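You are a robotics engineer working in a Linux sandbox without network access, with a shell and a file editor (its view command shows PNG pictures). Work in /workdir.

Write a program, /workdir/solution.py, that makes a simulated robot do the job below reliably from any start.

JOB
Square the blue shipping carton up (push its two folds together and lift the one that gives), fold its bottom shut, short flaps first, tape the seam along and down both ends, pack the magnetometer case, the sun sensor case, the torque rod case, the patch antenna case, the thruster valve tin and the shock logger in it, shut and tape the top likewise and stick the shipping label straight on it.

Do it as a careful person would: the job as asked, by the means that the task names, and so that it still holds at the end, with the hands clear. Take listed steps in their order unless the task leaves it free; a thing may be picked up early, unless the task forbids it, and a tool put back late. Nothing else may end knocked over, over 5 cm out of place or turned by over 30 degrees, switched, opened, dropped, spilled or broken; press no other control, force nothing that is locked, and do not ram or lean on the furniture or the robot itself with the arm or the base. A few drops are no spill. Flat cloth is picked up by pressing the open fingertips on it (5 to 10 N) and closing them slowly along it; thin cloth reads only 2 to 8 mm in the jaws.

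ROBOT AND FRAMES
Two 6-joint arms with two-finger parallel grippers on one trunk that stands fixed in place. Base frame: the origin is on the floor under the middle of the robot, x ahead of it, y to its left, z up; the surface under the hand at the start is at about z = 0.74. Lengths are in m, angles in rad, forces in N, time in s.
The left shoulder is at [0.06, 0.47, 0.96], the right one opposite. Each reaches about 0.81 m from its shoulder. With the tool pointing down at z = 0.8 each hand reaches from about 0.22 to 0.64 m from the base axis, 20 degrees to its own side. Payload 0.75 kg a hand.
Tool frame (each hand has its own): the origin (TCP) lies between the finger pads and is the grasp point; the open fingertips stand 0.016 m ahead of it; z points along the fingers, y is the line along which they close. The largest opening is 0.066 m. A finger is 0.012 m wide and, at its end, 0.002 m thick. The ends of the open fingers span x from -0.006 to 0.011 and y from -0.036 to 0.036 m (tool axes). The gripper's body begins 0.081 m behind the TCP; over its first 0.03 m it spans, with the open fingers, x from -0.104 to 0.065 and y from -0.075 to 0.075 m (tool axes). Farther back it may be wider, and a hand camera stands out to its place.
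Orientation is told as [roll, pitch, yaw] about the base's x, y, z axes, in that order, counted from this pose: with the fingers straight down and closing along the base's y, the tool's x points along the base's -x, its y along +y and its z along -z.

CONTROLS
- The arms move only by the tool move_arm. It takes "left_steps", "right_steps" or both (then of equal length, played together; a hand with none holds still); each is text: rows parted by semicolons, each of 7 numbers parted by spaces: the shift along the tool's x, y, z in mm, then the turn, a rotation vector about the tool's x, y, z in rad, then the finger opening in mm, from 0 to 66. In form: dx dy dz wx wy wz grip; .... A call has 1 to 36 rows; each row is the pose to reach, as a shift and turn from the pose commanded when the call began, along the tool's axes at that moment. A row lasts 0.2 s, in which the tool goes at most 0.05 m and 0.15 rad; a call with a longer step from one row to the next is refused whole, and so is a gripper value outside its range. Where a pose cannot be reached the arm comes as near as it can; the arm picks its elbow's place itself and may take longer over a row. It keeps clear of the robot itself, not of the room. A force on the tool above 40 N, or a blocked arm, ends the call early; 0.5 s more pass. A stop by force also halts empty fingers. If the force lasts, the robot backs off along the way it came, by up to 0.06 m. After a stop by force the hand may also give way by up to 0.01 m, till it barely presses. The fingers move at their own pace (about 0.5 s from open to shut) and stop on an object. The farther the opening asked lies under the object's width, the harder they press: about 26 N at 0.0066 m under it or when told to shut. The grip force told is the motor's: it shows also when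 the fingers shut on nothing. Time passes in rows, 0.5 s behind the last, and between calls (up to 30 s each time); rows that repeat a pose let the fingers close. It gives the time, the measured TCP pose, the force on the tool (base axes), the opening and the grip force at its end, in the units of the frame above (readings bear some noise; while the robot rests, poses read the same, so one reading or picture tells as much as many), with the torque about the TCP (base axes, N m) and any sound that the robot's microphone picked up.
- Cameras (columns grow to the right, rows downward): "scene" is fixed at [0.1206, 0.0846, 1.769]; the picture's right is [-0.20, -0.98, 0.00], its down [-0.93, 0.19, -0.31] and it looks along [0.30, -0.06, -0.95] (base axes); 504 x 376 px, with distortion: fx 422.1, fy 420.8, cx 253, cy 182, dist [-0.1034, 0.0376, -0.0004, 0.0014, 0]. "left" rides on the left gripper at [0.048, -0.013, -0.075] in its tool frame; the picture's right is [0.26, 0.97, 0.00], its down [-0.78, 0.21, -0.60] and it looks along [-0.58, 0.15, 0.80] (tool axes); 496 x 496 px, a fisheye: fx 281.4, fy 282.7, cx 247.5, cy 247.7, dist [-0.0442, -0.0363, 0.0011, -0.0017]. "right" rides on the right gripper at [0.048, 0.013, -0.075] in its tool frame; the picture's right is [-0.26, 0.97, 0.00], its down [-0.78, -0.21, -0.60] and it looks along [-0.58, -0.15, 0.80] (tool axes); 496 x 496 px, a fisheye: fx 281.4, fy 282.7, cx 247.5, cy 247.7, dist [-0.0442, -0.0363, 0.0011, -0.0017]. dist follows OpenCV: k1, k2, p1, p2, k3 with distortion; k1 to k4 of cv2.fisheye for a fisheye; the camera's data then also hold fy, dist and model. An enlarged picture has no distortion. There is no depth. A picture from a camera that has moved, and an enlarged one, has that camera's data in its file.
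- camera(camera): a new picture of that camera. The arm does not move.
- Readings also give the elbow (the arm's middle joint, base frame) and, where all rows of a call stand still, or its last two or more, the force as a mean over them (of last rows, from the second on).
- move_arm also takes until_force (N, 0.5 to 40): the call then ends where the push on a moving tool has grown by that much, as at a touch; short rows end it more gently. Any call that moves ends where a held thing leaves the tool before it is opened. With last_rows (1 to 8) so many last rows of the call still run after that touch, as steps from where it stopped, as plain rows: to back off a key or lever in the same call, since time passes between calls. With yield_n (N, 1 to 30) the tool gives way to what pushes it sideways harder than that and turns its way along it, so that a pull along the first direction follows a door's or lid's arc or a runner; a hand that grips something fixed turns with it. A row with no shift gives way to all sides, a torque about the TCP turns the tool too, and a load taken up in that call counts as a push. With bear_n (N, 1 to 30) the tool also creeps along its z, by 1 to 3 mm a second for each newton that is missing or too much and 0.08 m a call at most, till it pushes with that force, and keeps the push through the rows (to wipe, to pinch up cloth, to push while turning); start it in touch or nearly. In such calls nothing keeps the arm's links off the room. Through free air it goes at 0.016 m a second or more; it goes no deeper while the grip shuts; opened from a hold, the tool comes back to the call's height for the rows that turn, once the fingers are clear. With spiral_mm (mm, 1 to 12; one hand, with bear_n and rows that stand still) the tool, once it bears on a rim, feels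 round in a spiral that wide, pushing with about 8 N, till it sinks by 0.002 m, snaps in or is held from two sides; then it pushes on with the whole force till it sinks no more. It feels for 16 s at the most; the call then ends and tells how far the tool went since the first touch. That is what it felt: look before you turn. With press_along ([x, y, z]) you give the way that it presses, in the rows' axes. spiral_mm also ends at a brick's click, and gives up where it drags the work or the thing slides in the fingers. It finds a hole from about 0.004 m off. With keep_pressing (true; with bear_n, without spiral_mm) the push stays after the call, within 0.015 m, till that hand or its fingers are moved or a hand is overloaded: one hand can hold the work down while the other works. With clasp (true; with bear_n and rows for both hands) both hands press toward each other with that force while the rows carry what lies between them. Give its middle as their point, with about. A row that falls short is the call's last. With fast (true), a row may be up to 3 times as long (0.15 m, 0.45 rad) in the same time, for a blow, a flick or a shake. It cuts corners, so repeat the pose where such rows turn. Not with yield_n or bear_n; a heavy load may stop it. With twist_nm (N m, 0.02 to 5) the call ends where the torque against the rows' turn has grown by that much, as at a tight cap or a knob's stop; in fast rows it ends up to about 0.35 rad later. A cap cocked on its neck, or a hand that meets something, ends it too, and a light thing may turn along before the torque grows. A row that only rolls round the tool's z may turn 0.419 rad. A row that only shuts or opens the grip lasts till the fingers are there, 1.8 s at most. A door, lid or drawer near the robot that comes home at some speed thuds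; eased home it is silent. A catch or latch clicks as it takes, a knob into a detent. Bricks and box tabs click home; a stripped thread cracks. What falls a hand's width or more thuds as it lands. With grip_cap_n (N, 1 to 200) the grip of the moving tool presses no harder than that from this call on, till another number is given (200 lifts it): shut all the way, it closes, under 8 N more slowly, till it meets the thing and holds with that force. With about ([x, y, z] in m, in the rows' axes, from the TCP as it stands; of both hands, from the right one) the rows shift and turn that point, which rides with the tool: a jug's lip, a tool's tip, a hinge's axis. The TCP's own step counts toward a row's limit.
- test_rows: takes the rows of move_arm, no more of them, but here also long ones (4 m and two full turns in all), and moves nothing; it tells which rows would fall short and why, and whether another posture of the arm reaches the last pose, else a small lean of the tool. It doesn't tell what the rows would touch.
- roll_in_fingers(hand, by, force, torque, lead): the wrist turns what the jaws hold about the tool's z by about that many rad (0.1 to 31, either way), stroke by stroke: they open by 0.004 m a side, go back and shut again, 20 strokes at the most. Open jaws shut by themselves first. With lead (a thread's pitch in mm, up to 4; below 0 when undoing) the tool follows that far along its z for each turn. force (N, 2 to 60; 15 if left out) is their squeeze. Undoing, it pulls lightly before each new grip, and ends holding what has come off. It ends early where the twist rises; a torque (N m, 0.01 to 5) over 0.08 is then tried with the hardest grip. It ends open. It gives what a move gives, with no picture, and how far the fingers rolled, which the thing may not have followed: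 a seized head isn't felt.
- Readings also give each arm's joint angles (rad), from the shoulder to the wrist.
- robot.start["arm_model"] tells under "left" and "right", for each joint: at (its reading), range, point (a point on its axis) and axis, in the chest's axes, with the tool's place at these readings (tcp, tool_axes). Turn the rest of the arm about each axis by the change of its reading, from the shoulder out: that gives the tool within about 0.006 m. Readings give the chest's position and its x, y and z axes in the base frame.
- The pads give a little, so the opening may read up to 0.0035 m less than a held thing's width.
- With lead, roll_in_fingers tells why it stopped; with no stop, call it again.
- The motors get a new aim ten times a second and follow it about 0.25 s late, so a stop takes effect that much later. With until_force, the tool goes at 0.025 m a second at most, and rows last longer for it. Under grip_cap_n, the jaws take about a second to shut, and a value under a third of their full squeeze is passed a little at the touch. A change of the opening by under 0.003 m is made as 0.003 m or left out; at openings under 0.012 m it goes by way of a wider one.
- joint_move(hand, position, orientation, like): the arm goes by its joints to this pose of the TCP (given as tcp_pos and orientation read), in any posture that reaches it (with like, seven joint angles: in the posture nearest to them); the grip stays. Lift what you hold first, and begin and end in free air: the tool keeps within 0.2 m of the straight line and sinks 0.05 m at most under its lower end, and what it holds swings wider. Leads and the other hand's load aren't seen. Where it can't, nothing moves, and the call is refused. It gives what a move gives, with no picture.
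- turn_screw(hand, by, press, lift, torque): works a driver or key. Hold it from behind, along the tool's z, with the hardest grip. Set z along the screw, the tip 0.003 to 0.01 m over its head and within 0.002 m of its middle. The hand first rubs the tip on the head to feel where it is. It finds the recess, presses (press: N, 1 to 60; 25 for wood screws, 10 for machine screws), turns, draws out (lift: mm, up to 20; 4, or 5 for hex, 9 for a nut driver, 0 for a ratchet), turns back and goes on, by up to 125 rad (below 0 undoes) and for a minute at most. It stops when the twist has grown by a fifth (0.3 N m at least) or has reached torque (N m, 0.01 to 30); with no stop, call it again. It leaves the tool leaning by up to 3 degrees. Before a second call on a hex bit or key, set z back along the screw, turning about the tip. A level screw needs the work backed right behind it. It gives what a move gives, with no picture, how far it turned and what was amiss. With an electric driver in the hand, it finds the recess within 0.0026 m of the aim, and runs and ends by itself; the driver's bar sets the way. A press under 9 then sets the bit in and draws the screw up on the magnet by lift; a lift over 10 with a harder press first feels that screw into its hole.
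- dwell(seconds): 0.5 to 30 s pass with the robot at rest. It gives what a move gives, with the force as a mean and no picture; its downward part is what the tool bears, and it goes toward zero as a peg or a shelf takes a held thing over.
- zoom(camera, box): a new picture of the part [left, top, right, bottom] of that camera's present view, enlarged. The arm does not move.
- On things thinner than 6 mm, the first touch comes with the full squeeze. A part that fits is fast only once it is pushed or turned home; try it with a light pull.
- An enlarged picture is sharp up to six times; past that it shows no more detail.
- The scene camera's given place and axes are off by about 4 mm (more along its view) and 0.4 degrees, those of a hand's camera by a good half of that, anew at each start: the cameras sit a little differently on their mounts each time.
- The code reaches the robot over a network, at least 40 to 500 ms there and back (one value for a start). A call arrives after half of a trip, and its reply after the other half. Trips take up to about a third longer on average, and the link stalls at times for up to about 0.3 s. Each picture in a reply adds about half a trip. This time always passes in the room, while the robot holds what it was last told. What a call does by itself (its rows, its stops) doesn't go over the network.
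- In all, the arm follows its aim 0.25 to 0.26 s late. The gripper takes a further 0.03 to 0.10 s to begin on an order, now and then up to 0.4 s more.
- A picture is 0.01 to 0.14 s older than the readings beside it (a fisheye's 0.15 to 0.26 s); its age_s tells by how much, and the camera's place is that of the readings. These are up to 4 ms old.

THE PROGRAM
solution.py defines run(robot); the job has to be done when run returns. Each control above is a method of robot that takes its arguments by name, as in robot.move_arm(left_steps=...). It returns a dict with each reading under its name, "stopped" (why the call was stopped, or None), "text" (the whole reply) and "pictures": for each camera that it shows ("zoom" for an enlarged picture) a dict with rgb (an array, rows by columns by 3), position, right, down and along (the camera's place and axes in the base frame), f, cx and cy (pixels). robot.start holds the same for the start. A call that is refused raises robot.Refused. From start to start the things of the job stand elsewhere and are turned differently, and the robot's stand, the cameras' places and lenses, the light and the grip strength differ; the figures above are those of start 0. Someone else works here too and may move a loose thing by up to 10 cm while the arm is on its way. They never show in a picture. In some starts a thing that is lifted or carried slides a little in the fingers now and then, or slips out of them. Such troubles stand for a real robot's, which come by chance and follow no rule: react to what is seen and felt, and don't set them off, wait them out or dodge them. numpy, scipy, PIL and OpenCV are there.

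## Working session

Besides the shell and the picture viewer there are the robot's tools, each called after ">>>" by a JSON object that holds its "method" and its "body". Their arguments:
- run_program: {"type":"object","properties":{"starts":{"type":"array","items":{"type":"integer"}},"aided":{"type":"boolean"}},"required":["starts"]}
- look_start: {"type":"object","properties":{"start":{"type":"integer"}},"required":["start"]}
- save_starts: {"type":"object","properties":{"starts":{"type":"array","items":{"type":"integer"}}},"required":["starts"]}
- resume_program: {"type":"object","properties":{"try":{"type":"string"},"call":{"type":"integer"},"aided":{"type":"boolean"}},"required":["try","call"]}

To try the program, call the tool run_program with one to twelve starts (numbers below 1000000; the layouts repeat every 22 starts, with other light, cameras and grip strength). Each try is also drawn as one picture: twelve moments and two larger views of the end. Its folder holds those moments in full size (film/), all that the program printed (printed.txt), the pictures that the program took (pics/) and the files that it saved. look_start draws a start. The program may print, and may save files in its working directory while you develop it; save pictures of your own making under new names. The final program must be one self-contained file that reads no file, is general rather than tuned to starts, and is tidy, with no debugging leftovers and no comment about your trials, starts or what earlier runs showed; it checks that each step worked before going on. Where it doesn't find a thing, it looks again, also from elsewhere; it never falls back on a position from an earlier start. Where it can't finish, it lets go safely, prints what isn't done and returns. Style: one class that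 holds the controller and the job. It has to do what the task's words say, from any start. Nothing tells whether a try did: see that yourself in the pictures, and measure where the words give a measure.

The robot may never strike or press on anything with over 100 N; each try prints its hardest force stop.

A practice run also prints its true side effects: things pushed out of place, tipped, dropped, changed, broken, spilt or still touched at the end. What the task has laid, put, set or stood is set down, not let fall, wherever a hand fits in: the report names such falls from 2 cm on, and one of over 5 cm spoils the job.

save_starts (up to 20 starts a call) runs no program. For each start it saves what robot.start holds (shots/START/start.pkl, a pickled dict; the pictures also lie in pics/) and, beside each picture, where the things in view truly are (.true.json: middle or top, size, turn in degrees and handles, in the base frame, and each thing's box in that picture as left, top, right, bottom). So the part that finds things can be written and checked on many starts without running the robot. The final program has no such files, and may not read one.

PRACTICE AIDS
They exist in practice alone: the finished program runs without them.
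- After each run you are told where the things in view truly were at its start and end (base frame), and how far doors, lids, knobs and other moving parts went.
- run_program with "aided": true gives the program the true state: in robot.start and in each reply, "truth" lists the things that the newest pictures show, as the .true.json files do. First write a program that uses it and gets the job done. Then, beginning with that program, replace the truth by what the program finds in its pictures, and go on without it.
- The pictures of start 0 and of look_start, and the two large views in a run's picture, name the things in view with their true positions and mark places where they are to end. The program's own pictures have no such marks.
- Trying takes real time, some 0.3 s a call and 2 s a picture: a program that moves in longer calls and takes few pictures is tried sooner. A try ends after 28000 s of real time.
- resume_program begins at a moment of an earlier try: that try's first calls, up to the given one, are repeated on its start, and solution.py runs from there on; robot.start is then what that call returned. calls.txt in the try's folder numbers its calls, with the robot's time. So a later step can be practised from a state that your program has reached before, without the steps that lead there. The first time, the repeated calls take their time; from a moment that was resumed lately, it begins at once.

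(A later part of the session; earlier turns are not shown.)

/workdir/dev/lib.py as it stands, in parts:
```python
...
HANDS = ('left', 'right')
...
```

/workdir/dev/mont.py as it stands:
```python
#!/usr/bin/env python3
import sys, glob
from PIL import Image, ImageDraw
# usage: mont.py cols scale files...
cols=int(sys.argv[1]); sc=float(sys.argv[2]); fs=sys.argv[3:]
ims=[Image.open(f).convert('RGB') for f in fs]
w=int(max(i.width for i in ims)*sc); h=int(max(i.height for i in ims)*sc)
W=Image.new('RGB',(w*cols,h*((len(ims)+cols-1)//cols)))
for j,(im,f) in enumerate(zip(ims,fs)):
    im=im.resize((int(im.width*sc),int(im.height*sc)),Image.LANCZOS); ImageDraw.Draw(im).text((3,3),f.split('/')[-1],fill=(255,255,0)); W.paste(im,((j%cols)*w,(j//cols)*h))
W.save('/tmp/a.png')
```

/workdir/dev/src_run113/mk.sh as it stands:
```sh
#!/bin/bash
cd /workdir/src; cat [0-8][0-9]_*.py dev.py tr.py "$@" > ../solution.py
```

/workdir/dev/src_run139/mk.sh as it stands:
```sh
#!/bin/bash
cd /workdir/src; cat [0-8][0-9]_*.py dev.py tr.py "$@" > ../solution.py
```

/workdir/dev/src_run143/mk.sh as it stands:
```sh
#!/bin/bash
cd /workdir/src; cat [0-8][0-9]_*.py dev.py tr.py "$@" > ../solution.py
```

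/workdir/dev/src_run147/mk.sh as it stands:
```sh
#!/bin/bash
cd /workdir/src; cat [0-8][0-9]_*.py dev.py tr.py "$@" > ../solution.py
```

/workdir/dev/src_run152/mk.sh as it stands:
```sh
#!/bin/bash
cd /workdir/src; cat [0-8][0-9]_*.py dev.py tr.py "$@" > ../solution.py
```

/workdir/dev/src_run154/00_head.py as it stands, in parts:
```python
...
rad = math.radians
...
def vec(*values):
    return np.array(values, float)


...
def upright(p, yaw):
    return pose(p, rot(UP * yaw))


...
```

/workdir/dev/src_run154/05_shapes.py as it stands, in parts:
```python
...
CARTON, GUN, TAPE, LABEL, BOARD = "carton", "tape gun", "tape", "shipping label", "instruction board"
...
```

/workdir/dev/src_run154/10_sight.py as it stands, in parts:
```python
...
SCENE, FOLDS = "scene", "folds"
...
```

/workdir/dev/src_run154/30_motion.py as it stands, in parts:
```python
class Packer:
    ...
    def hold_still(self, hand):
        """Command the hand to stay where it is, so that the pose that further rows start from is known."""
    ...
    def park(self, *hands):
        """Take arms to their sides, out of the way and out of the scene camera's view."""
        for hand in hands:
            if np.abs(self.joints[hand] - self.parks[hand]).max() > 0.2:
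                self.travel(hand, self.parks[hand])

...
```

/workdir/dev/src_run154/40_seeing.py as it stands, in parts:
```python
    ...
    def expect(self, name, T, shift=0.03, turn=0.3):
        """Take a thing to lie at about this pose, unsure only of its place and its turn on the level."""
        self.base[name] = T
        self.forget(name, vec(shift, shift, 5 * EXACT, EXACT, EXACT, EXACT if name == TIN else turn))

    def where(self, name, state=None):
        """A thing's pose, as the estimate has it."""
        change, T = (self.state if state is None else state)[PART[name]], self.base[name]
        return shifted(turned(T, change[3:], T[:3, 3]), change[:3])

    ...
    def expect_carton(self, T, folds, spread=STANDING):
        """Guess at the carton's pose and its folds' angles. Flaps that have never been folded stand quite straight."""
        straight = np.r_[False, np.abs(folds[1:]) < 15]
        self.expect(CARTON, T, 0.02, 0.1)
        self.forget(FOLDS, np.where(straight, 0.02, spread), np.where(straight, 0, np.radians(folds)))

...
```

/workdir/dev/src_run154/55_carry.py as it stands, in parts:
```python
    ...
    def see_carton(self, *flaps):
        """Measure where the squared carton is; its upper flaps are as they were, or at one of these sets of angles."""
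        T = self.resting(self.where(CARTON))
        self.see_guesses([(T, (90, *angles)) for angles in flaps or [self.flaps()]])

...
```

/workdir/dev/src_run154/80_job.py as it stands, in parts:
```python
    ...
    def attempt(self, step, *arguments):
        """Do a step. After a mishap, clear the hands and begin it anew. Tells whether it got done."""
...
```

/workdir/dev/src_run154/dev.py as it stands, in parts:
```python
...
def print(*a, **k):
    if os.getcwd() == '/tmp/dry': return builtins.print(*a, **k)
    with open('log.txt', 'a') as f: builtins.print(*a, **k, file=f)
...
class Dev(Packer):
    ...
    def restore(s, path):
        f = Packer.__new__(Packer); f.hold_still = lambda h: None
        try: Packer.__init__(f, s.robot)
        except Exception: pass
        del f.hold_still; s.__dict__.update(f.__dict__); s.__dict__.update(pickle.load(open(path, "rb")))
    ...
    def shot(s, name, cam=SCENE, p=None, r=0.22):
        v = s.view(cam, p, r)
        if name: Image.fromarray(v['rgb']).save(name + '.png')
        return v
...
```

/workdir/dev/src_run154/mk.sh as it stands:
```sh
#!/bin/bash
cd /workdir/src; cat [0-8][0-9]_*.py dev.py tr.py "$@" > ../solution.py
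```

View /workdir/runs/156_start194/p18.png

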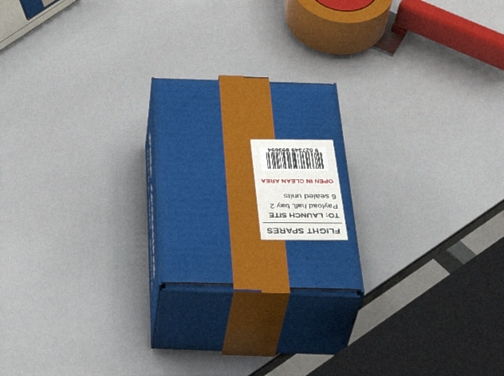

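```bash
cd /workdir/src; cat > /tmp/e2.py <<'EOF'
CASES = {177: ((0.352, -0.115, 146), (0.44, -0.493, 20), (0.309, -0.483, 107)), 180: ((0.35, -0.12, 142), (0.474, -0.367, -8), (0.5, -0.4, 0))}
def run(robot):
    k = 177 if robot.start['time'] < 600 else 180
    c, g, f = CASES[k]
    s = Dev(robot, True); s.restore('/workdir/runs/153_start%d/s4.pkl' % k)
    for h in HANDS: s.hold_still(h)
    T = s.where(CARTON); s.expect_carton(upright((*c[:2], T[2, 3]), rad(c[2])), (90, 90, 90, 90, 90)); s.see_carton([90] * 4)
    s.gun_place = upright((*g[:2], 0.769), rad(g[2])); s.expect(GUN, upright((*f[:2], 0.769), rad(f[2]))); s.fallen.add(GUN)
    s.attempt(s.clear_hands)
    print(s.attempt(s.return_gun), s.where(GUN)); s.park(*HANDS); s.shot('p18', SCENE, vec(0.4, -0.4, 0.76), 0.3)
EOF
./mk.sh /tmp/e2.py; sed -n '236,282p' ../runs/153_start180/log.txt | cut -c1-200 | grep -v "LIKE" | head -20
```

```text
[267] t=707 mv | l [ 0.357 -0.057  0.929] e[ 3 -7 26] F[-1  2 18] g39.0 | r [ 0.468 -0.385  0.891] e[-1 -2 -2] F[-7 -1 -4] g21.8/11
[269] t=712 mv | l [ 0.357 -0.057  0.929] e[ 3 -7 26] F[-2  1 18] g39.0 | r [ 0.507 -0.389  0.916] e[1 0 3] F[-8 -1  0] g21.8/32
[270] t=714 mv | l [ 0.357 -0.057  0.929] e[ 3 -7 26] F[-2  2 18] g39.0 | r [ 0.497 -0.388  0.945] e[ 1 -1  1] F[-1  0 -8] g21.8/32
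  [272] fit tape right 0.77 [ 0.529 -0.376  0.911] -10.3  [ 0.8 -0.2  0.2 -1.1 -0.9 -4.3]
[273] t=722 STOP stopped in row 29 (right hand): the held thing left the tool; the commanded pose is now the measured | l [ 0.357 -0.058  0.93 ] e[ 3 -7 26] F[-4  4  2] g39.4 | r [ 0.36  -0.449  1.104
Mishap: the tape gun slipped out of the right hand.
[277] t=728 mv | l [ 0.358 -0.05   0.999] e[-1  0 -1] F[ 0  1 -3] g39.8 | r [ 0.36  -0.45   1.105] e[0 0 1] F[-1  0 -1] g40.2
  easiest reach the tape gun T {'r': (0.69, [0.3, 0.2, 2.0, -0.0, 1.0, -2.7])}
  [280] fit carton scene 0.93 [ 0.349 -0.133  0.876] 139.7 [92. 93. 89. 91. 87.] 
  easiest hold the carton [0.04, 30] {'l': (0.99, [-1.3, 0.5, 1.2, 0.5, 0.8, -0.8])}
[283] t=754 mv | l [ 0.359 -0.06   0.968] e[ 0  0 -3] F[  7 -10   1] g39.8 | r [ 0.151 -0.611  1.041] e[ 1  0 -2] F[ 1 -1  1] g40.2
[284] t=756 mv | l [ 0.358 -0.059  0.929] e[ 3 -5 26] F[-1  3 18] g39.0 | r [ 0.151 -0.611  1.041] e[ 0  0 -2] F[ 1 -2  0] g40.2
  [286] fit tape scene 0.31 [ 0.533 -0.382  0.768] -43.8  
  [287] fit tape scene 0.14 [ 0.525 -0.392  0.789] 122.1  
  [288] fit tape scene 0.23 [ 0.528 -0.413  0.768] 39.4  
  [289] fit tape scene 0.18 [ 0.241 -0.381  0.789] 94.7  
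  [291] fit tape scene 0.32 [ 0.531 -0.382  0.768] -42.7  
  [292] fit tape scene 0.12 [ 0.524 -0.391  0.789] 122.2  
  [293] fit tape scene 0.24 [ 0.529 -0.413  0.768] 40.2  
  [294] fit tape scene 0.18 [ 0.241 -0.379  0.789] 94.7  
```

>>> {"method": "resume_program", "body": {"try": "153_start177", "call": 219}}

```text
start 177: the program ran to its end; ended at 583 s after 37 calls; force stops 0; side effects: none; picture: runs/157_start177/film.png
truly, at the start (base frame, m): blue shipping carton middle [0.402, -0.063, 0.742], turned -87.0 degrees; magnetometer case middle [0.589, 0.076, 0.754], turned 91.0 degrees; blue shipping carton inside top [0.357, -0.066, 0.828], turned -87.0 degrees; sun sensor case middle [0.314, 0.209, 0.753], turned -7.0 degrees; torque rod case middle [0.447, 0.349, 0.754], turned 2.0 degrees; patch antenna case middle [0.415, 0.176, 0.751], turned 110.0 degrees; thruster valve tin middle [0.501, 0.227, 0.756], turned -138.0 degrees; shock logger middle [0.319, 0.351, 0.75], turned 152.0 degrees; shipping label middle [0.68, -0.469, 0.815], turned -72.0 degrees; blue shipping carton left bottom flap middle [0.31, -0.034, 0.749], turned to 0.0 degrees (shut 90.0, open 0.0); blue shipping carton front bottom flap middle [0.308, -0.069, 0.742], turned to 0.0 degrees (shut 90.0, open 0.0); blue shipping carton left wall middle [0.4, -0.028, 0.749], turned to 2.0 degrees (shut 90.0, open 0.0); blue shipping carton back bottom flap middle [0.318, -0.238, 0.752], turned to 0.0 degrees (shut 90.0, open 0.0); blue shipping carton back wall middle [0.412, -0.233, 0.752], turned to 178.0 degrees (shut 90.0, open 0.0); blue shipping carton left top flap middle [0.49, -0.023, 0.749], turned to 0.0 degrees (shut 90.0, open 0.0); blue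 shipping carton front top flap middle [0.496, -0.058, 0.742], turned to 0.0 degrees (shut 90.0, open 0.0)
truly, at the end (base frame, m): blue shipping carton middle [0.303, -0.189, 0.876], turned -34.0 degrees; magnetometer case middle [0.589, 0.076, 0.754], turned 91.0 degrees; blue shipping carton inside top [0.351, -0.117, 0.921], turned -34.0 degrees; sun sensor case middle [0.314, 0.209, 0.753], turned -7.0 degrees; torque rod case middle [0.447, 0.349, 0.754], turned 2.0 degrees; patch antenna case middle [0.414, 0.256, 0.751], turned 149.0 degrees; thruster valve tin middle [0.501, 0.227, 0.756], turned -138.0 degrees; shock logger middle [0.319, 0.351, 0.75], turned 152.0 degrees; shipping label middle [0.68, -0.469, 0.815], turned -72.0 degrees; red tape gun middle [0.43, -0.498, 0.769], turned 21.0 degrees
truly, parts that move: blue shipping carton left bottom flap turns from 90 (shut) to 0 (open) degrees: 0 at the start, 0 to 149.6 on the way, 90.9 at the end; blue shipping carton front bottom flap turns from 90 (shut) to 0 (open) degrees: 0 at the start, 0 to 90.3 on the way, 53.4 at the end; blue shipping carton left wall turns from 90 (shut) to 0 (open) degrees: 2 at the start, 2 to 135 on the way, 92 at the end; blue shipping carton back bottom flap turns from 90 (shut) to 0 (open) degrees: 0 at the start, 0 to 90.3 on the way, 53.4 at the end; blue shipping carton back wall turns from 90 (shut) to 0 (open) degrees: 178 at the start, 45 to 178 on the way, 88 at the end; blue shipping carton left top flap turns from 90 (shut) to 0 (open) degrees: 0 at the start, 0 to 0 on the way, 0 at the end; blue shipping carton front top flap turns from 90 (shut) to 0 (open) degrees: 0 at the start, 0 to 2.7 on the way, 1.6 at the end; blue shipping carton back top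 flap turns from 90 (shut) to 0 (open) degrees: 0 at the start, -0.7 to 1.4 on the way, 0.8 at the end
```

>>> {"method": "resume_program", "body": {"try": "153_start180", "call": 278}}

```text
start 180: the program ran to its end; ended at 807 s after 30 calls; force stops 0; side effects: none; picture: runs/158_start180/film.png
truly, at the start (base frame, m): blue shipping carton middle [0.355, 0.014, 0.742], turned -77.0 degrees; magnetometer case middle [0.452, 0.347, 0.754], turned 130.0 degrees; blue shipping carton inside top [0.311, 0.004, 0.828], turned -77.0 degrees; sun sensor case middle [0.295, 0.361, 0.753], turned -83.0 degrees; torque rod case middle [0.651, 0.191, 0.754], turned -94.0 degrees; patch antenna case middle [0.435, 0.251, 0.751], turned -99.0 degrees; thruster valve tin middle [0.584, 0.301, 0.756], turned -6.0 degrees; shock logger middle [0.367, 0.467, 0.75], turned 113.0 degrees; shipping label middle [0.728, -0.36, 0.815], turned -74.0 degrees; blue shipping carton left wall middle [0.347, 0.048, 0.749], turned to 2.0 degrees (shut 90.0, open 0.0); blue shipping carton front bottom flap middle [0.263, -0.007, 0.742], turned to 0.0 degrees (shut 90.0, open 0.0); blue shipping carton left bottom flap middle [0.259, 0.028, 0.749], turned to 0.0 degrees (shut 90.0, open 0.0); blue shipping carton back wall middle [0.392, -0.152, 0.752], turned to 178.0 degrees (shut 90.0, open 0.0); blue shipping carton front top flap middle [0.446, 0.034, 0.742], turned to 0.0 degrees (shut 90.0, open 0.0); blue shipping carton left top flap middle [0.435, 0.068, 0.749], turned to 0.0 degrees (shut 90.0, open 0.0); blue shipping carton back bottom flap middle [0.301, -0.173, 0.752], turned to 0.0 degrees (shut 90.0, open 0.0)
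truly, at the end (base frame, m): blue shipping carton middle [0.294, -0.203, 0.876], turned -40.0 degrees; magnetometer case middle [0.452, 0.347, 0.754], turned 130.0 degrees; blue shipping carton inside top [0.35, -0.137, 0.921], turned -40.0 degrees; sun sensor case middle [0.295, 0.361, 0.753], turned -83.0 degrees; torque rod case middle [0.563, 0.196, 0.754], turned -101.0 degrees; patch antenna case middle [0.435, 0.251, 0.751], turned -99.0 degrees; thruster valve tin middle [0.584, 0.301, 0.756], turned -6.0 degrees; shock logger middle [0.367, 0.467, 0.75], turned 113.0 degrees; shipping label middle [0.728, -0.36, 0.815], turned -74.0 degrees
truly, parts that move: blue shipping carton left wall turns from 90 (shut) to 0 (open) degrees: 2 at the start, 2 to 135 on the way, 91.8 at the end; blue shipping carton front bottom flap turns from 90 (shut) to 0 (open) degrees: 0 at the start, 0 to 90.3 on the way, 90.1 at the end; blue shipping carton left bottom flap turns from 90 (shut) to 0 (open) degrees: 0 at the start, 0 to 149.1 on the way, 90.3 at the end; blue shipping carton back wall turns from 90 (shut) to 0 (open) degrees: 178 at the start, 45 to 178 on the way, 88.2 at the end; blue shipping carton front top flap turns from 90 (shut) to 0 (open) degrees: 0 at the start, -0.2 to 2.1 on the way, 1.1 at the end; blue shipping carton left top flap turns from 90 (shut) to 0 (open) degrees: 0 at the start, 0 to 0 on the way, 0 at the end; blue shipping carton back bottom flap turns from 90 (shut) to 0 (open) degrees: 0 at the start, -0.4 to 90.3 on the way, 90.2 at the end; blue shipping carton back top flap turns from 90 (shut) to 0 (open) degrees: 0 at the start, -1.7 to 1.7 on the way, -1.1 at the end
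```

```bash
cd /workdir; for r in 157_start177 158_start180; do echo $r; grep -v LIKE runs/$r/log.txt | sed 's/| l [^|]*//' | cut -c1-150; done; python3 dev/mont.py 2 1 runs/157_start177/p18.png runs/158_start180/p18.png
```

```text
157_start177
  [159] fit carton scene 0.95 [ 0.351 -0.116  0.876] 146.1 [92. 90. 90. 90. 90.] 
  [162] fit tape scene 0.26 [ 0.205 -0.536  0.768] 31.8  
  [163] fit tape scene 0.75 [ 0.215 -0.541  0.768] 79.6  
  [164] fit tape scene 0.15 [ 0.218 -0.441  0.784] -62.3  
  easiest nudge the tape gun [0, 0, -1] {'r': (1.0, [-0.3, -0.4, 2.6, 0.0, 0.9, 0.0])}
[168] t=527 mv | r [ 0.319 -0.503  0.869] e[2 1 1] F[ 0  0 -3] g0.0/26
  [171] fit tape scene 0.68 [ 0.329 -0.524  0.768] 80.2  
  [172] fit tape scene 0.35 [ 0.208 -0.706  0.768] 32.3  
  [173] fit tape scene 0.14 [ 0.229 -0.638  0.768] 39.0  
  [174] fit tape scene 0.25 [ 0.332 -0.454  0.768] -85.0  
  easiest take the tape gun up [1, 0, 0] {'r': (0.99, [-0.5, -0.0, 2.3, 0.0, 0.8, 1.2])}
  [177] fit tape right 0.98 [ 0.324 -0.526  0.768] 79.4  [-0.1  0.2 -0.2 -0.   0.9 -2.4]
[178] t=542 mv | r [ 0.29  -0.605  0.745] e[-2  1 -1] F[1 0 2] g43.6
[181] t=553 mv | r [ 0.293 -0.607  1.014] e[ 0  0 -3] F[ 0  0 -7] g21.8/33
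[183] t=562 mv | r [ 0.486 -0.495  0.984] e[1 0 0] F[-1  0 -1] g21.8/34
  [185] fit tape right 0.60 [ 0.487 -0.477  0.906] 19.8  [ 0.2  0.1 -0.2  0.1  1.1 -2.3]
[186] t=566 mv | r [ 0.502 -0.488  0.969] e[ 3 -2  3] F[-1 -1  1] g21.8/33
[188] t=576 mv | r [ 0.367 -0.541  0.775] e[ 8 -3 12] F[-14   1  30] g21.8/33
[190] t=579 mv | r [ 0.36  -0.538  0.853] e[2 0 1] F[ 0  0 -3] g39.8
  easiest reach the tape gun T {'r': (0.99, [-0.2, 0.1, 2.2, -0.0, 0.9, -0.6])}
  [192] fit tape scene 0.68 [ 0.431 -0.499  0.769] 20.8  
True [[ 0.935 -0.355  0.     0.431]
 [ 0.355  0.935  0.    -0.499]
 [ 0.     0.     1.     0.769]
 [ 0.     0.     0.     1.   ]]
158_start180
  [120] fit carton scene 0.92 [ 0.349 -0.133  0.876] 139.7 [92. 90. 90. 90. 90.] 
  [123] fit tape scene 0.00 [ 0.408 -0.188  0.784] 140.0  
  [124] fit tape scene 0.60 [ 0.583 -0.366  0.768] -103.4  
  [125] fit tape scene 0.00 [ 0.392 -0.175  0.789] 132.0  
  [126] fit tape scene 0.34 [ 0.579 -0.433  0.768] 97.9  
  easiest take the tape gun up [1, -15, 0] {'r': (0.49, [0.2, 0.8, 1.0, 0.3, 1.2, -1.2])}
  [129] fit tape right 0.98 [ 0.585 -0.364  0.768] -102.9  [ 0.9 -0.1  0.1 -1.3 -0.7 -4.3]
[130] t=758 mv | r [ 0.623 -0.281  0.749] e[1 0 2] F[-9 -2  2] g44.1
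[133] t=772 mv | r [ 0.46  -0.338  1.011] e[ 1  0 -5] F[ 8  2 -3] g21.8/33
[135] t=782 mv | r [ 0.515 -0.389  0.986] e[2 1 1] F[-4 -1 -4] g21.8/33
  [137] fit tape right 0.32 [ 0.526 -0.375  0.909] -13.9  [ 1.  -0.1 -0.  -1.3 -0.8 -4.3]
  [139] fit tape right 0.48 [ 0.549 -0.379  0.911] -11.6  [ 1.  -0.1 -0.  -1.4 -0.8 -4.3]
[140] t=789 mv | r [ 0.531 -0.387  0.98 ] e[ 8  4 25] F[-2  3 18] g21.8/33
[142] t=799 mv | r [ 0.389 -0.37   0.759] e[2 2 5] F[-10  -2  14] g21.8/33
[144] t=802 mv | r [ 0.39  -0.371  0.845] e[3 1 1] F[-1 -1 -3] g39.8
  easiest reach the tape gun T {'r': (0.78, [0.3, 0.2, 2.1, 0.0, 0.9, 0.4])}
  [146] fit tape scene 0.74 [ 0.471 -0.364  0.769] -8.3  
True [[ 0.99   0.144  0.     0.471]
 [-0.144  0.99   0.    -0.364]
 [ 0.     0.     1.     0.769]
 [ 0.     0.     0.     1.   ]]
```

View /tmp/a.png

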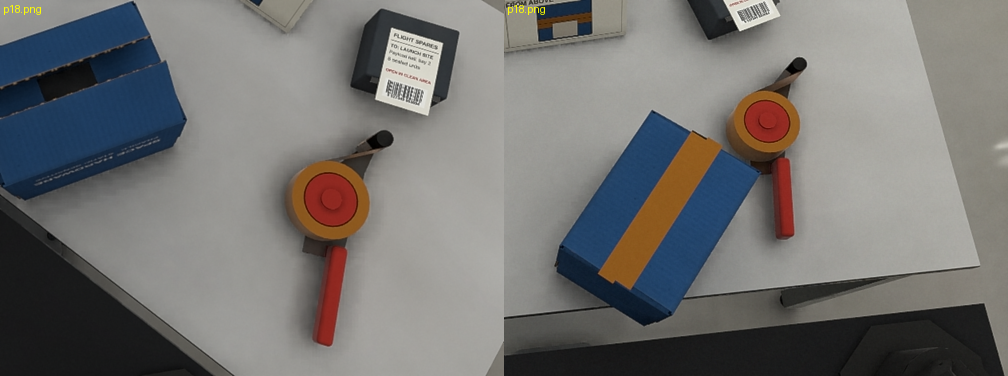

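```bash
cd /workdir/src; cat 50_square.py 55_carry.py
```

```text
    # ------------------------------------------------------------ squaring up

    def shear(self):
        """The angle between the carton's walls: 0 when it is flat."""
        return self.state[PART[FOLDS]][0]

    def lying(self):
        """Of the carton on its side: the middle of the wall on the table, and the way along it to the left."""
        T = self.where(CARTON)
        return vec(*(T[:2, 3] + T[:2, 0] * WIDTH / 2 * math.cos(self.shear())), TABLE), T[:3, 0]

    def sheared(self, degrees, drift=0):
        """The pose and the folds' angles of the carton on its side, opened by so much and pushed to the right."""
        foot, u = self.lying()
        middle = foot + UP * CARD - u * drift + WIDTH / 2 * (UP * math.sin(rad(degrees)) - u * math.cos(rad(degrees)))
        return facing(middle, np.cross(UP, u), x=u), (degrees, 0, 0, 0, 0)

    def see_lying(self):
        """Measure where the carton lies and how far it has opened. Near square, only a side view tells that."""
        self.see_guesses([self.sheared(degrees) for degrees in (math.degrees(self.shear()), 60, 40, 20, 2, 90)], LYING)
        if self.shear() > rad(75) and self.look_from_above(LEFT, self.where(CARTON)[:3, 3], 0.3, (0.7, -0.4)):
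            self.expect_carton(*self.sheared(math.degrees(self.shear())), LYING)
            self.see(CARTON, LEFT, 0.03)
            self.park(LEFT)

    def square_up(self):
        """Open the flat carton. It gives only to a push at the height of its creases, so a few heights are tried."""
        self.see_lying()
        for heights in ((0, 0), (-0.001, -0.0015), (0.001, 0.0015), (-0.001, 0.0015), (0.001, -0.0015)) * 2:
            for _ in range(3):
                if self.shear() > rad(12) or self.room_to_open(self.where(CARTON)) or not self.slide_flat():
                    break
            if self.shear() < rad(12):
                self.lift_fold(heights)
            if self.shear() > rad(12):
                self.overbend()
            if self.shear() > rad(84):
                return
        raise Failed("the carton doesn't stay square")

    def room_to_open(self, T):
        """Tells whether the flat carton, at a pose, would be clear of the robot's stand and have its folds in reach."""
        actual = self.where(CARTON)
        self.expect(CARTON, T)
        try:
            return corners(self.boxes(CARTON))[..., 0].min() > 0.18 and self.to_folds((0, 0)) and self.to_folds()
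        except Failed:
            return False
        finally:
            self.expect(CARTON, actual)

    def slide_flat(self):
        """Slide the flat carton by the fingertips to a place where it can be opened. Tells whether there is one."""
        T, boxes = self.where(CARTON), self.boxes(CARTON)
        others = balls_round(self.surroundings(CARTON, "table", "platform"))
        spots = [facing((x, y, T[2, 3]), (-1, 0, 0), x=(0, 1, 0))
                 for x in (0.36, 0.39, 0.34, 0.43) for y in (-0.07, -0.03, -0.11, 0.01, -0.15)]
        clear = (spot for spot in spots
                 if all(clearance(others, placed(blend(T, spot, t) @ inverse(T), boxes)) > 0 for t in (0.5, 0.75, 1)))
        goal, paths = next(filter(self.room_to_open, clear), None), {}

        def path(hand, along, across, tilt):
            start = self.where(CARTON)
            tip = vec(*apply(start, (along, 0, across))[:2], TABLE + 0.024)
            H = pointing(tip, unit((tip - SHOULDER[hand]) * (1, 1, 0)), tilt, x=-UP)
            on = [blend(start, goal, t) @ inverse(start) @ H for t in np.linspace(0, 1, 5)]
            return [shifted(on[0], UP * 0.05), *on, shifted(on[-1], UP * 0.05)]

        def plan():
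            goals = {}
            for hand, side in SIDES:
                choices = itertools.product((0.1 * side, 0.15 * side), (0, -0.04, 0.04, 0.09), (25, 40, 10))
                paths[hand], q = self.easiest("slide the flat carton", [path(hand, *choice) for choice in choices],
                                              lambda poses: {hand: poses}, CARTON, "table", opening=0.03, most=0.7)
                goals[hand] = q[hand], 0.03
            return goals

        if goal is None:
            return False
        self.approach(CARTON, plan)
        self.move({hand: paths[hand][1] for hand in HANDS}, 0.06)
        depths = self.lower_onto({hand: paths[hand][1] for hand in HANDS}, np.arange(0.004, 0.035, 0.003))
        self.move({hand: [shifted(H, -UP * depths[hand]) for H in paths[hand][2:-1]] for hand in HANDS}, 0.03)
        self.move({hand: shifted(self.at(hand), UP * 0.06) for hand in HANDS}, 0.06)
        self.park(*HANDS)
        self.see_guesses([(blend(T, goal, t), (2, 0, 0, 0, 0)) for t in (1, 0.7, 0.3, 0)], LYING)
        return True

    def lower_onto(self, poses, depths):
        """Lower hands step by step below some poses, each till it bears on something. Gives how far they went."""
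        free, high, gone = {hand: self.reading[hand + "_force"][2] for hand in poses}, list(poses), {}
        for depth in depths:
            high = [hand for hand in high if self.reading[hand + "_force"][2] < free[hand] + 10]
            if high:
                gone.update(dict.fromkeys(high, depth))
                self.move({hand: shifted(poses[hand], -UP * depth) for hand in high}, 0.012, rest=1)
        return gone

    def at_fold(self, hand, angle, out=0.0, up=0.0):
        """A hand at its fold when the carton is sheared to so many degrees.

        The left fingers prop their fold, and in the end push the carton along. Of the right ones the lower is at
        the crease, or, with some depth, behind the wall while the upper is on the top.
        """
        (foot, u), (along, tilt, skew, drift, height, depth) = self.lying(), self.stance[hand]
        foot = foot + np.cross(UP, u) * along - u * np.interp(angle, (64, 80), (0, drift)) + UP * (height + up)
        skewed = rot(UP * rad(np.interp(angle, (50, 80), (skew, skew / 2 * (hand == LEFT))))) @ u
        if hand == LEFT:
            tip = foot + u * (LENGTH / 2 + 0.004 + out) + UP * np.interp(angle, (54, 64), (0.0025, 0.012))
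            return pointing(tip, -skewed, np.interp(angle, (70, 88), (tilt, 44 + abs(skew) / 10)), y=skewed)
        tilt = np.interp(angle, (30, 70, 100, 135), (tilt, 32, 32, 24))
        slant = max(rad(angle), SQUARE - rad(tilt))
        wall = WIDTH * (UP * math.sin(rad(angle)) - u * math.cos(rad(angle)))
        behind = depth * (ASTRIDE * math.sin(rad(tilt)) / math.sin(slant) - CARD)
        tip = foot - u * (LENGTH / 2 + 0.003 + out) + UP * CARD + wall
        tip += behind * (u * math.cos(slant) - UP * math.sin(slant))
        return pointing(tip, skewed, tilt, y=skewed) @ pose((0, ASTRIDE / 2, 0))

    def to_folds(self, heights=None):
        """Each hand's joint angles and opening beside its fold, held so that it can follow that fold.

        With heights it is to lift the fold, and without to bend the carton past square.
        """
        start, goals = math.degrees(self.shear()), {}
        drifts = [0] if heights else np.clip(self.lying()[0][1] + 0.04, 0.04, 0.11) + vec(0, 0.04, -0.04)

        def sweep(choice):
            self.stance[hand] = choice
            return {hand: [self.at_fold(hand, start, 0.012, 0.05), self.at_fold(hand, start, 0.012)]
                    + [self.at_fold(hand, angle) for angle in np.linspace(start, end, 13)]
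                    + [self.at_fold(hand, end, 0.06, 0.1)]}

        ends, depth = ((66, 75), 0) if heights else ((88, 135), 1)
        for hand, height, end, opening in zip(HANDS, heights or (0, 0), ends, (0, ASTRIDE)):
            choices = [(along, tilt, skew, drift, height, depth)
                       for tilt in (28, 20) for skew in (0, -25, 25, -45, 45)
                       for drift in (drifts if hand == LEFT else self.stance[LEFT][3:4])
                       for along in (0, 0.035, -0.035)]
            self.stance[hand], q = self.easiest("reach the folds", choices, sweep, CARTON, "table", opening=opening)
            goals[hand] = q[hand], opening
        return goals

    def bend(self, angles, share=1.0, hands=HANDS, speed=0.06, rest=0):
        """Follow the folds through some angles, pushing with a share of the force that this takes."""
        paths, u = {hand: [] for hand in hands}, self.lying()[1]
        for angle in angles:
            inward = np.interp(angle, (12, 26, 60, 80, 88, 105, 135), (19, 15, 8, 8, 18, 16, 10))
            onward = np.interp(angle, (2, 90, 135), (0, 6.5, 9))
            force = share * rot(np.cross(UP, u) * rad(angle)) @ (u * inward + UP * onward)
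            for hand in hands:
                push = force if hand == RIGHT else -u * (force @ u)
                paths[hand].append(self.pressing(hand, self.at_fold(hand, angle), push))
        return self.move(paths, speed, rest)

    def leave_folds(self, degrees, *hands):
        """Draw hands back from the carton, which is then sheared by about so much."""
        u = self.lying()[1]
        self.move({hand: [shifted(self.at(hand), u * (out if hand == LEFT else -out) + UP * up)
                          for out, up in ((0.008, 0.004), (0.05, 0.08))] for hand in hands}, 0.08)
        self.expect_carton(*self.sheared(degrees, self.stance[RIGHT][3]), LYING)
        self.stance[RIGHT] = self.stance[RIGHT][:3] + (0,) + self.stance[RIGHT][4:]
        self.park(*hands)

    def free_fingers(self):
        """Draw the hands off the flat carton. A finger caught in its fold slides out while the other hand holds it."""
        for _ in range(3):
            foot, u = self.lying()
            self.move({hand: self.at_fold(hand, 0, 0.03, 0.002) for hand in HANDS}, 0.03)
            self.loosen(CARTON)
            self.see(CARTON, SCENE, 0.04)
            came = (self.lying()[0] - foot) @ u
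            if abs(came) < 0.012:
                return
            caught, hand = HANDS if came > 0 else HANDS[::-1]
            over, along = [self.at_fold(hand, 0, out, 0.03) for out in (0.03, -0.2)], self.stance[caught][0]
            aside = np.cross(UP, u) * (math.copysign(0.075, along) - along)
            self.move({hand: over + [self.pressing(hand, self.at_fold(hand, 0, -0.2, 0.004), -UP * 12)]}, 0.05)
            self.move({caught: [shifted(self.at_fold(caught, 0, out), aside) for out in (0.003, 0.02)]}, 0.02, rest=2)
            self.move({hand: over[::-1]}, 0.06)

    def lift_fold(self, heights):
        """Push the two folds together and lift the right one; push harder if the whole carton rises with it."""
        def span():
            return math.dist(self.at(LEFT)[:3, 3], apply(self.at(RIGHT), (0, -ASTRIDE / 2, 0)))

        self.approach(CARTON, lambda: self.to_folds(heights))
        start = math.degrees(self.shear())
        self.move({hand: [self.at_fold(hand, start, 0.01, 0.05), self.at_fold(hand, 1, 0.01, 0.003)]
                   for hand in HANDS}, 0.08)
        self.lower_onto({hand: self.at_fold(hand, 0, 0.01) for hand in HANDS}, np.arange(0.002, 0.013, 0.002))
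        for hand in HANDS:
            self.touches_table(hand)
        gives = (self.move({hand: [self.at_fold(hand, start, out) for out in (0.01, 0)] for hand in HANDS}, 0.02)
                 and self.bend([start], speed=0.03) and span() > LENGTH + WIDTH - 0.015)
        if gives:
            before = span()
            gives = self.bend(np.linspace(start, 26, 7)[1:], speed=0.04)
            if gives and before - span() < 0.005:
                gives = self.bend([26], 1.5, speed=0.02, rest=3)
            gives = gives and 0.005 < before - span() < 0.028
            if gives and self.bend(range(30, 76, 5), rest=15):
                self.bend((68, 60, 52, 44), 0.2)
            else:
                self.bend(np.linspace(26, start, 5), 0.6)
        if not gives:
            self.free_fingers()
        self.leave_folds(25 if gives else start, *HANDS)
        self.see_lying()

    def overbend(self):
        """Bend the carton far past square, as it springs back by some 50 degrees."""
        self.approach(CARTON, self.to_folds)
        start = math.degrees(self.shear()) - 2
        self.move({hand: [self.at_fold(hand, start, 0.012, up) for up in (0.05, 0)] for hand in HANDS}, 0.06)
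        if self.bend([start], 0.5) and self.bend(np.linspace(start + 4, 88, 14)):
            self.leave_folds(88, LEFT)
            if self.bend(range(92, 138, 4), 1, [RIGHT], rest=20):
                self.bend(range(132, 95, -6), 0.6, [RIGHT])
                self.bend((92, 86), 0.1, [RIGHT])
            self.leave_folds(90, RIGHT)
        else:
            self.leave_folds(start, *HANDS)
        self.see_lying()

    # ------------------------------------------------------------ moving the carton

    def hull(self):
        """The box round the square carton with its upper flaps straight, in its own frame."""
        points = corners(carton_boxes(SQUARE, np.zeros(4), self.lower_flaps)).reshape(-1, 3)
        return box((points.min(0) + points.max(0)) / 2, np.ptp(points, axis=0))

    def resting(self, T, lift=0.0):
        """A pose of the carton, raised or lowered until its lowest point is so high over the table."""
        return shifted(T, UP * (TABLE + lift - corners(placed(T, self.hull()))[..., 2].min()))

    def spots(self, places, *rolls):
        """The carton's poses at places (x, y, yaw), with x counted from as near to the robot as the table allows."""
        near = max(self.edge + 0.085, 0.35)
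        return [self.resting(upright((near + x, y, 0), rad(yaw)) @ rolled(roll))
                for x, y, yaw in places for roll in rolls or [0]]

    def rated(self, spots, then=lambda T, most: most):
        """The spots that are clear of other things, each with how easy then(T, most) finds the next steps there."""
        others = balls_round(self.surroundings(CARTON, "table", "platform"))
        rooms = [(T, min(0.9, clearance(others, placed(T, self.hull())) / 0.025)) for T in spots]
        return [(T, then(T, room)) for T, room in rooms if room > 0]

    def see_carton(self, *flaps):
        """Measure where the squared carton is; its upper flaps are as they were, or at one of these sets of angles."""
        T = self.resting(self.where(CARTON))
        self.see_guesses([(T, (90, *angles)) for angles in flaps or [self.flaps()]])

    def upper_side(self, T):
        """Which side of the taped carton is seen to be up near a pose: -1 its bottom, 0 a printed wall, 1 its open top.

        Its outline is much the same in all three cases.
        """
        middle = upright((*placed(T, self.hull())[0, 0, :2], TABLE + 0.18), azimuth(T[:3, 0]))
        top = apply(middle, level_grid((-0.09, -0.066), (0.09, 0.066), 0.003, 0))
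        view = self.view(SCENE, top, 0.15)
        tape, letters = [sample(likeness(name, view), project(view, top)).mean() for name in (TAPE, LABEL)]
        return -1 if tape > 0.15 else 0 if letters > 0.03 else 1

    def clasps(self, side, *poses):
        """Ways to lay the fingers' ends, which alone hold by friction, on a short wall: high up at all these poses."""
        middle = sum(T[2, :3] * (0.875 - T[2, 3]) for T in poses).clip((0, -0.045, -0.03), (0, 0.045, 0.03))
        return [facing(middle + (side * (LENGTH / 2 + CARD), 0, 0), (-side, 0, 0), y=(0, sign, 0)) @ pitched(pitch)
                for pitch in (8, 0, -8) for sign in (1, -1)]

    def ease_of_clasping(self, T, most=0.9):
        return self.ease_of(*[(self.clasps(side, T), lambda H, hand=hand: {hand: [backed(T @ H, 0.035), T @ H]}, CLASP)
                              for hand, side in SIDES], most=most)

    def stand_up(self, *then):
        """Lift the carton by its short walls and roll it, a quarter at a time, till the flaps to be folded point up."""
        wanted = 0.4
        for _ in range(8):
            T = self.where(CARTON)
            if T[2, 2] > 0.5:
                return
            self.look_round()
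            upside_down, hard_to_clasp = T[2, 2] < -0.5, self.ease_of_clasping(T) < wanted
            wanted = wanted - 0.15 if hard_to_clasp else 0.4
            if hard_to_clasp and upside_down:
                self.slide_shut(self.rated(self.spots(ACROSS, 180), self.ease_of_clasping))
            elif hard_to_clasp:
                self.slide_lying()
            else:
                spots = (self.rated(self.spots(ACROSS, 90, -90), self.ease_of_clasping) if upside_down
                         else self.rated(self.spots(ACROSS), *then))
                self.carry(spots, self.clasps, CLASP, CLASP, lift=0.04, squeeze=10)
        raise Failed("the carton doesn't get turned over")

    def slide(self, spots, *how):
        """Slide the carton to the best of some rated spots, or half of the way if the hands can't follow it there."""
        return self.carry(spots + [(blend(self.where(CARTON), T, 0.5), 0.7 * ease) for T, ease in spots], *how)

    def slide_lying(self):
        """Nudge the carton on its side to where both hands can clasp it."""
        def grasps(side, start, _):
            up = start[2, :3]
            tip, way = vec(side * (LENGTH / 2 + CARD + 0.005), 0, 0) + up * 0.03, -side * vec(1, 0, 0)
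            hands = [facing(tip, way * math.sin(rad(tilt)) - up * math.cos(rad(tilt)), y=(0, 0, sign))
                     for tilt in (55, 42, 68, 30) for sign in (1, -1)]
            return [turned(H, way * swivel, tip) for swivel in (0, 0.6, -0.6) for H in hands]

        T = self.where(CARTON)
        off = wrap(SQUARE - azimuth(T[:3, 0]))
        spots = [shifted(turned(T, UP * turn, T[:3, 3]), heading(SQUARE - off + turn / 2) * by)
                 for by in (0, 0.04, -0.04, 0.08, -0.08, 0.12, -0.12)
                 for turn in (off, off / 2, 0, off + 0.12, off - 0.12)]
        self.slide(self.rated(spots, self.ease_of_clasping), grasps, CLASP, CLASP)

    def slide_shut(self, spots):
        """Slide the carton, folded side up, to the best of some rated spots; each hand goes astride a corner."""
        def grasps(side, start, _):
            up = np.round(start[2, :3])
            corner = side * vec(1, -up[2], 0)
            tip = corner * (LENGTH / 2 + CARD, WIDTH / 2 + CARD, 0) + unit(corner) * (0.005 - CLASP / 2) + up * 0.02
            return [facing(tip, -up * math.cos(rad(tilt)) - unit(corner) * math.sin(rad(tilt)),
                           y=np.cross(up, corner) * sign) for tilt in (55, 40) for sign in (1, -1)]

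        self.slide(spots, grasps, CLASP, CLASP)

    def slide_open(self, places, ease):
        """Slide the carton by its two standing long flaps to the one of some places where it is easiest to go on."""
        def grasps(side, *_):
            over_short_flap = ((0.08, 40), (0.09, 60)) if self.short_flaps_shut() else ()
            across, height = -side * (WIDTH + CARD) / 2, HINGE[0] + FLAP - 0.035
            return [pointing(vec(side * along, across, height), vec(-side, 0, 0), tilt, y=(0, sign, 0))
                    for along, tilt in ((0.06, 20), (0.06, 0), *over_short_flap, (0, 0)) for sign in (1, -1)]

        self.look_round()
        spots = self.rated(self.spots(places), ease)
        for _ in range(4):
            if 0.6 * self.slide(spots, grasps, 0.04, 0, 0.003) < ease(self.where(CARTON)):
                return
        raise Failed("the carton doesn't get to where it is needed")

    def carry(self, spots, grasps, wide, narrow, lift=0.0, squeeze=0):
        """Take the carton in both hands to the best of some rated spots. Gives that one's rating.

        grasps(side, start, goal) gives a hand's choices; the fingers come at a wide opening and hold at a narrow one.
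        """
        others = balls_round(self.surroundings(CARTON, "table", "platform"))
        way = {}

        def course(goal):
            start = self.resting(self.where(CARTON))
            between = [self.resting(blend(start, goal, t), lift) for t in np.linspace(0, 1, 9)]
            return [start, *between, self.resting(goal, min(lift, 0.006)), goal]

        def path(grasp, steps):
            poses = [T @ grasp for T in steps[:1] + steps[1:-2:2] + steps[-1:]]
            return [backed(poses[0], back), *poses, backed(poses[-1], back)]

        def plan():
            best = 0
            for goal, rating in spots:
                if rating <= 1.1 * best:
                    continue
                steps, tried = course(goal), {}
                ease = min(rating, *[0.2 + clearance(others, placed(T, self.hull())) / 0.02 for T in steps[3:]])
                try:
                    for hand, side in SIDES:
                        tried[hand] = self.easiest("hold the carton", grasps(side, steps[0], goal),
                                                   lambda grasp: {hand: path(grasp, steps)}, CARTON,
                                                   opening=wide, least=1.1 * best, most=ease)
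                        ease = self.ease
                except Failed:
                    continue
                best = ease
                way.update(tried, goal=goal, rating=rating)
            if not best:
                raise Failed("there is no way to move the carton")
            return {hand: (way[hand][1][hand], wide) for hand in HANDS}

        def holding(poses):
            return {hand: [self.pressing(hand, T @ way[hand][0], -side * squeeze * T[:3, 0]) for T in poses]
                    for hand, side in SIDES}

        def beside(T, *gaps):
            return {hand: [backed(T @ way[hand][0], gap) for gap in gaps] for hand in HANDS}

        back = 0.035 if narrow else 0.06
        self.approach(CARTON, plan)
        steps = course(way["goal"])
        self.move(beside(steps[0], 0.008), 0.06)
        self.move(holding(steps[:1]), 0.025)
        self.set_grip(dict.fromkeys(HANDS, narrow))
        if self.move(holding(steps[1:-1]), 0.08):
            self.move(holding(steps[-1:]), 0.02, rest=1)
        else:
            self.move({hand: shifted(self.aim(hand), -UP * lift) for hand in HANDS}, 0.03)
        self.set_grip(dict.fromkeys(HANDS, wide))
        self.move({hand: [backed(self.at(hand), gap) for gap in (0.003, back)] for hand in HANDS}, 0.05)
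        self.expect(CARTON, steps[-1])
        self.park(*HANDS)
        between = [blend(steps[0], steps[-1], t) for t in (0.7, 0.3)]
        poses = steps[-1], steps[0], *[resting_on(T, end) for T in between for end in (steps[-1], steps[0])]
        if squeeze and self.lower_flaps:
            up = self.upper_side(steps[-1])
            poses = [T for T in poses if round(T[2, 2]) == up] or poses
        self.see_guesses([(T, (90, *self.flaps())) for T in poses])
        return way["rating"]
```

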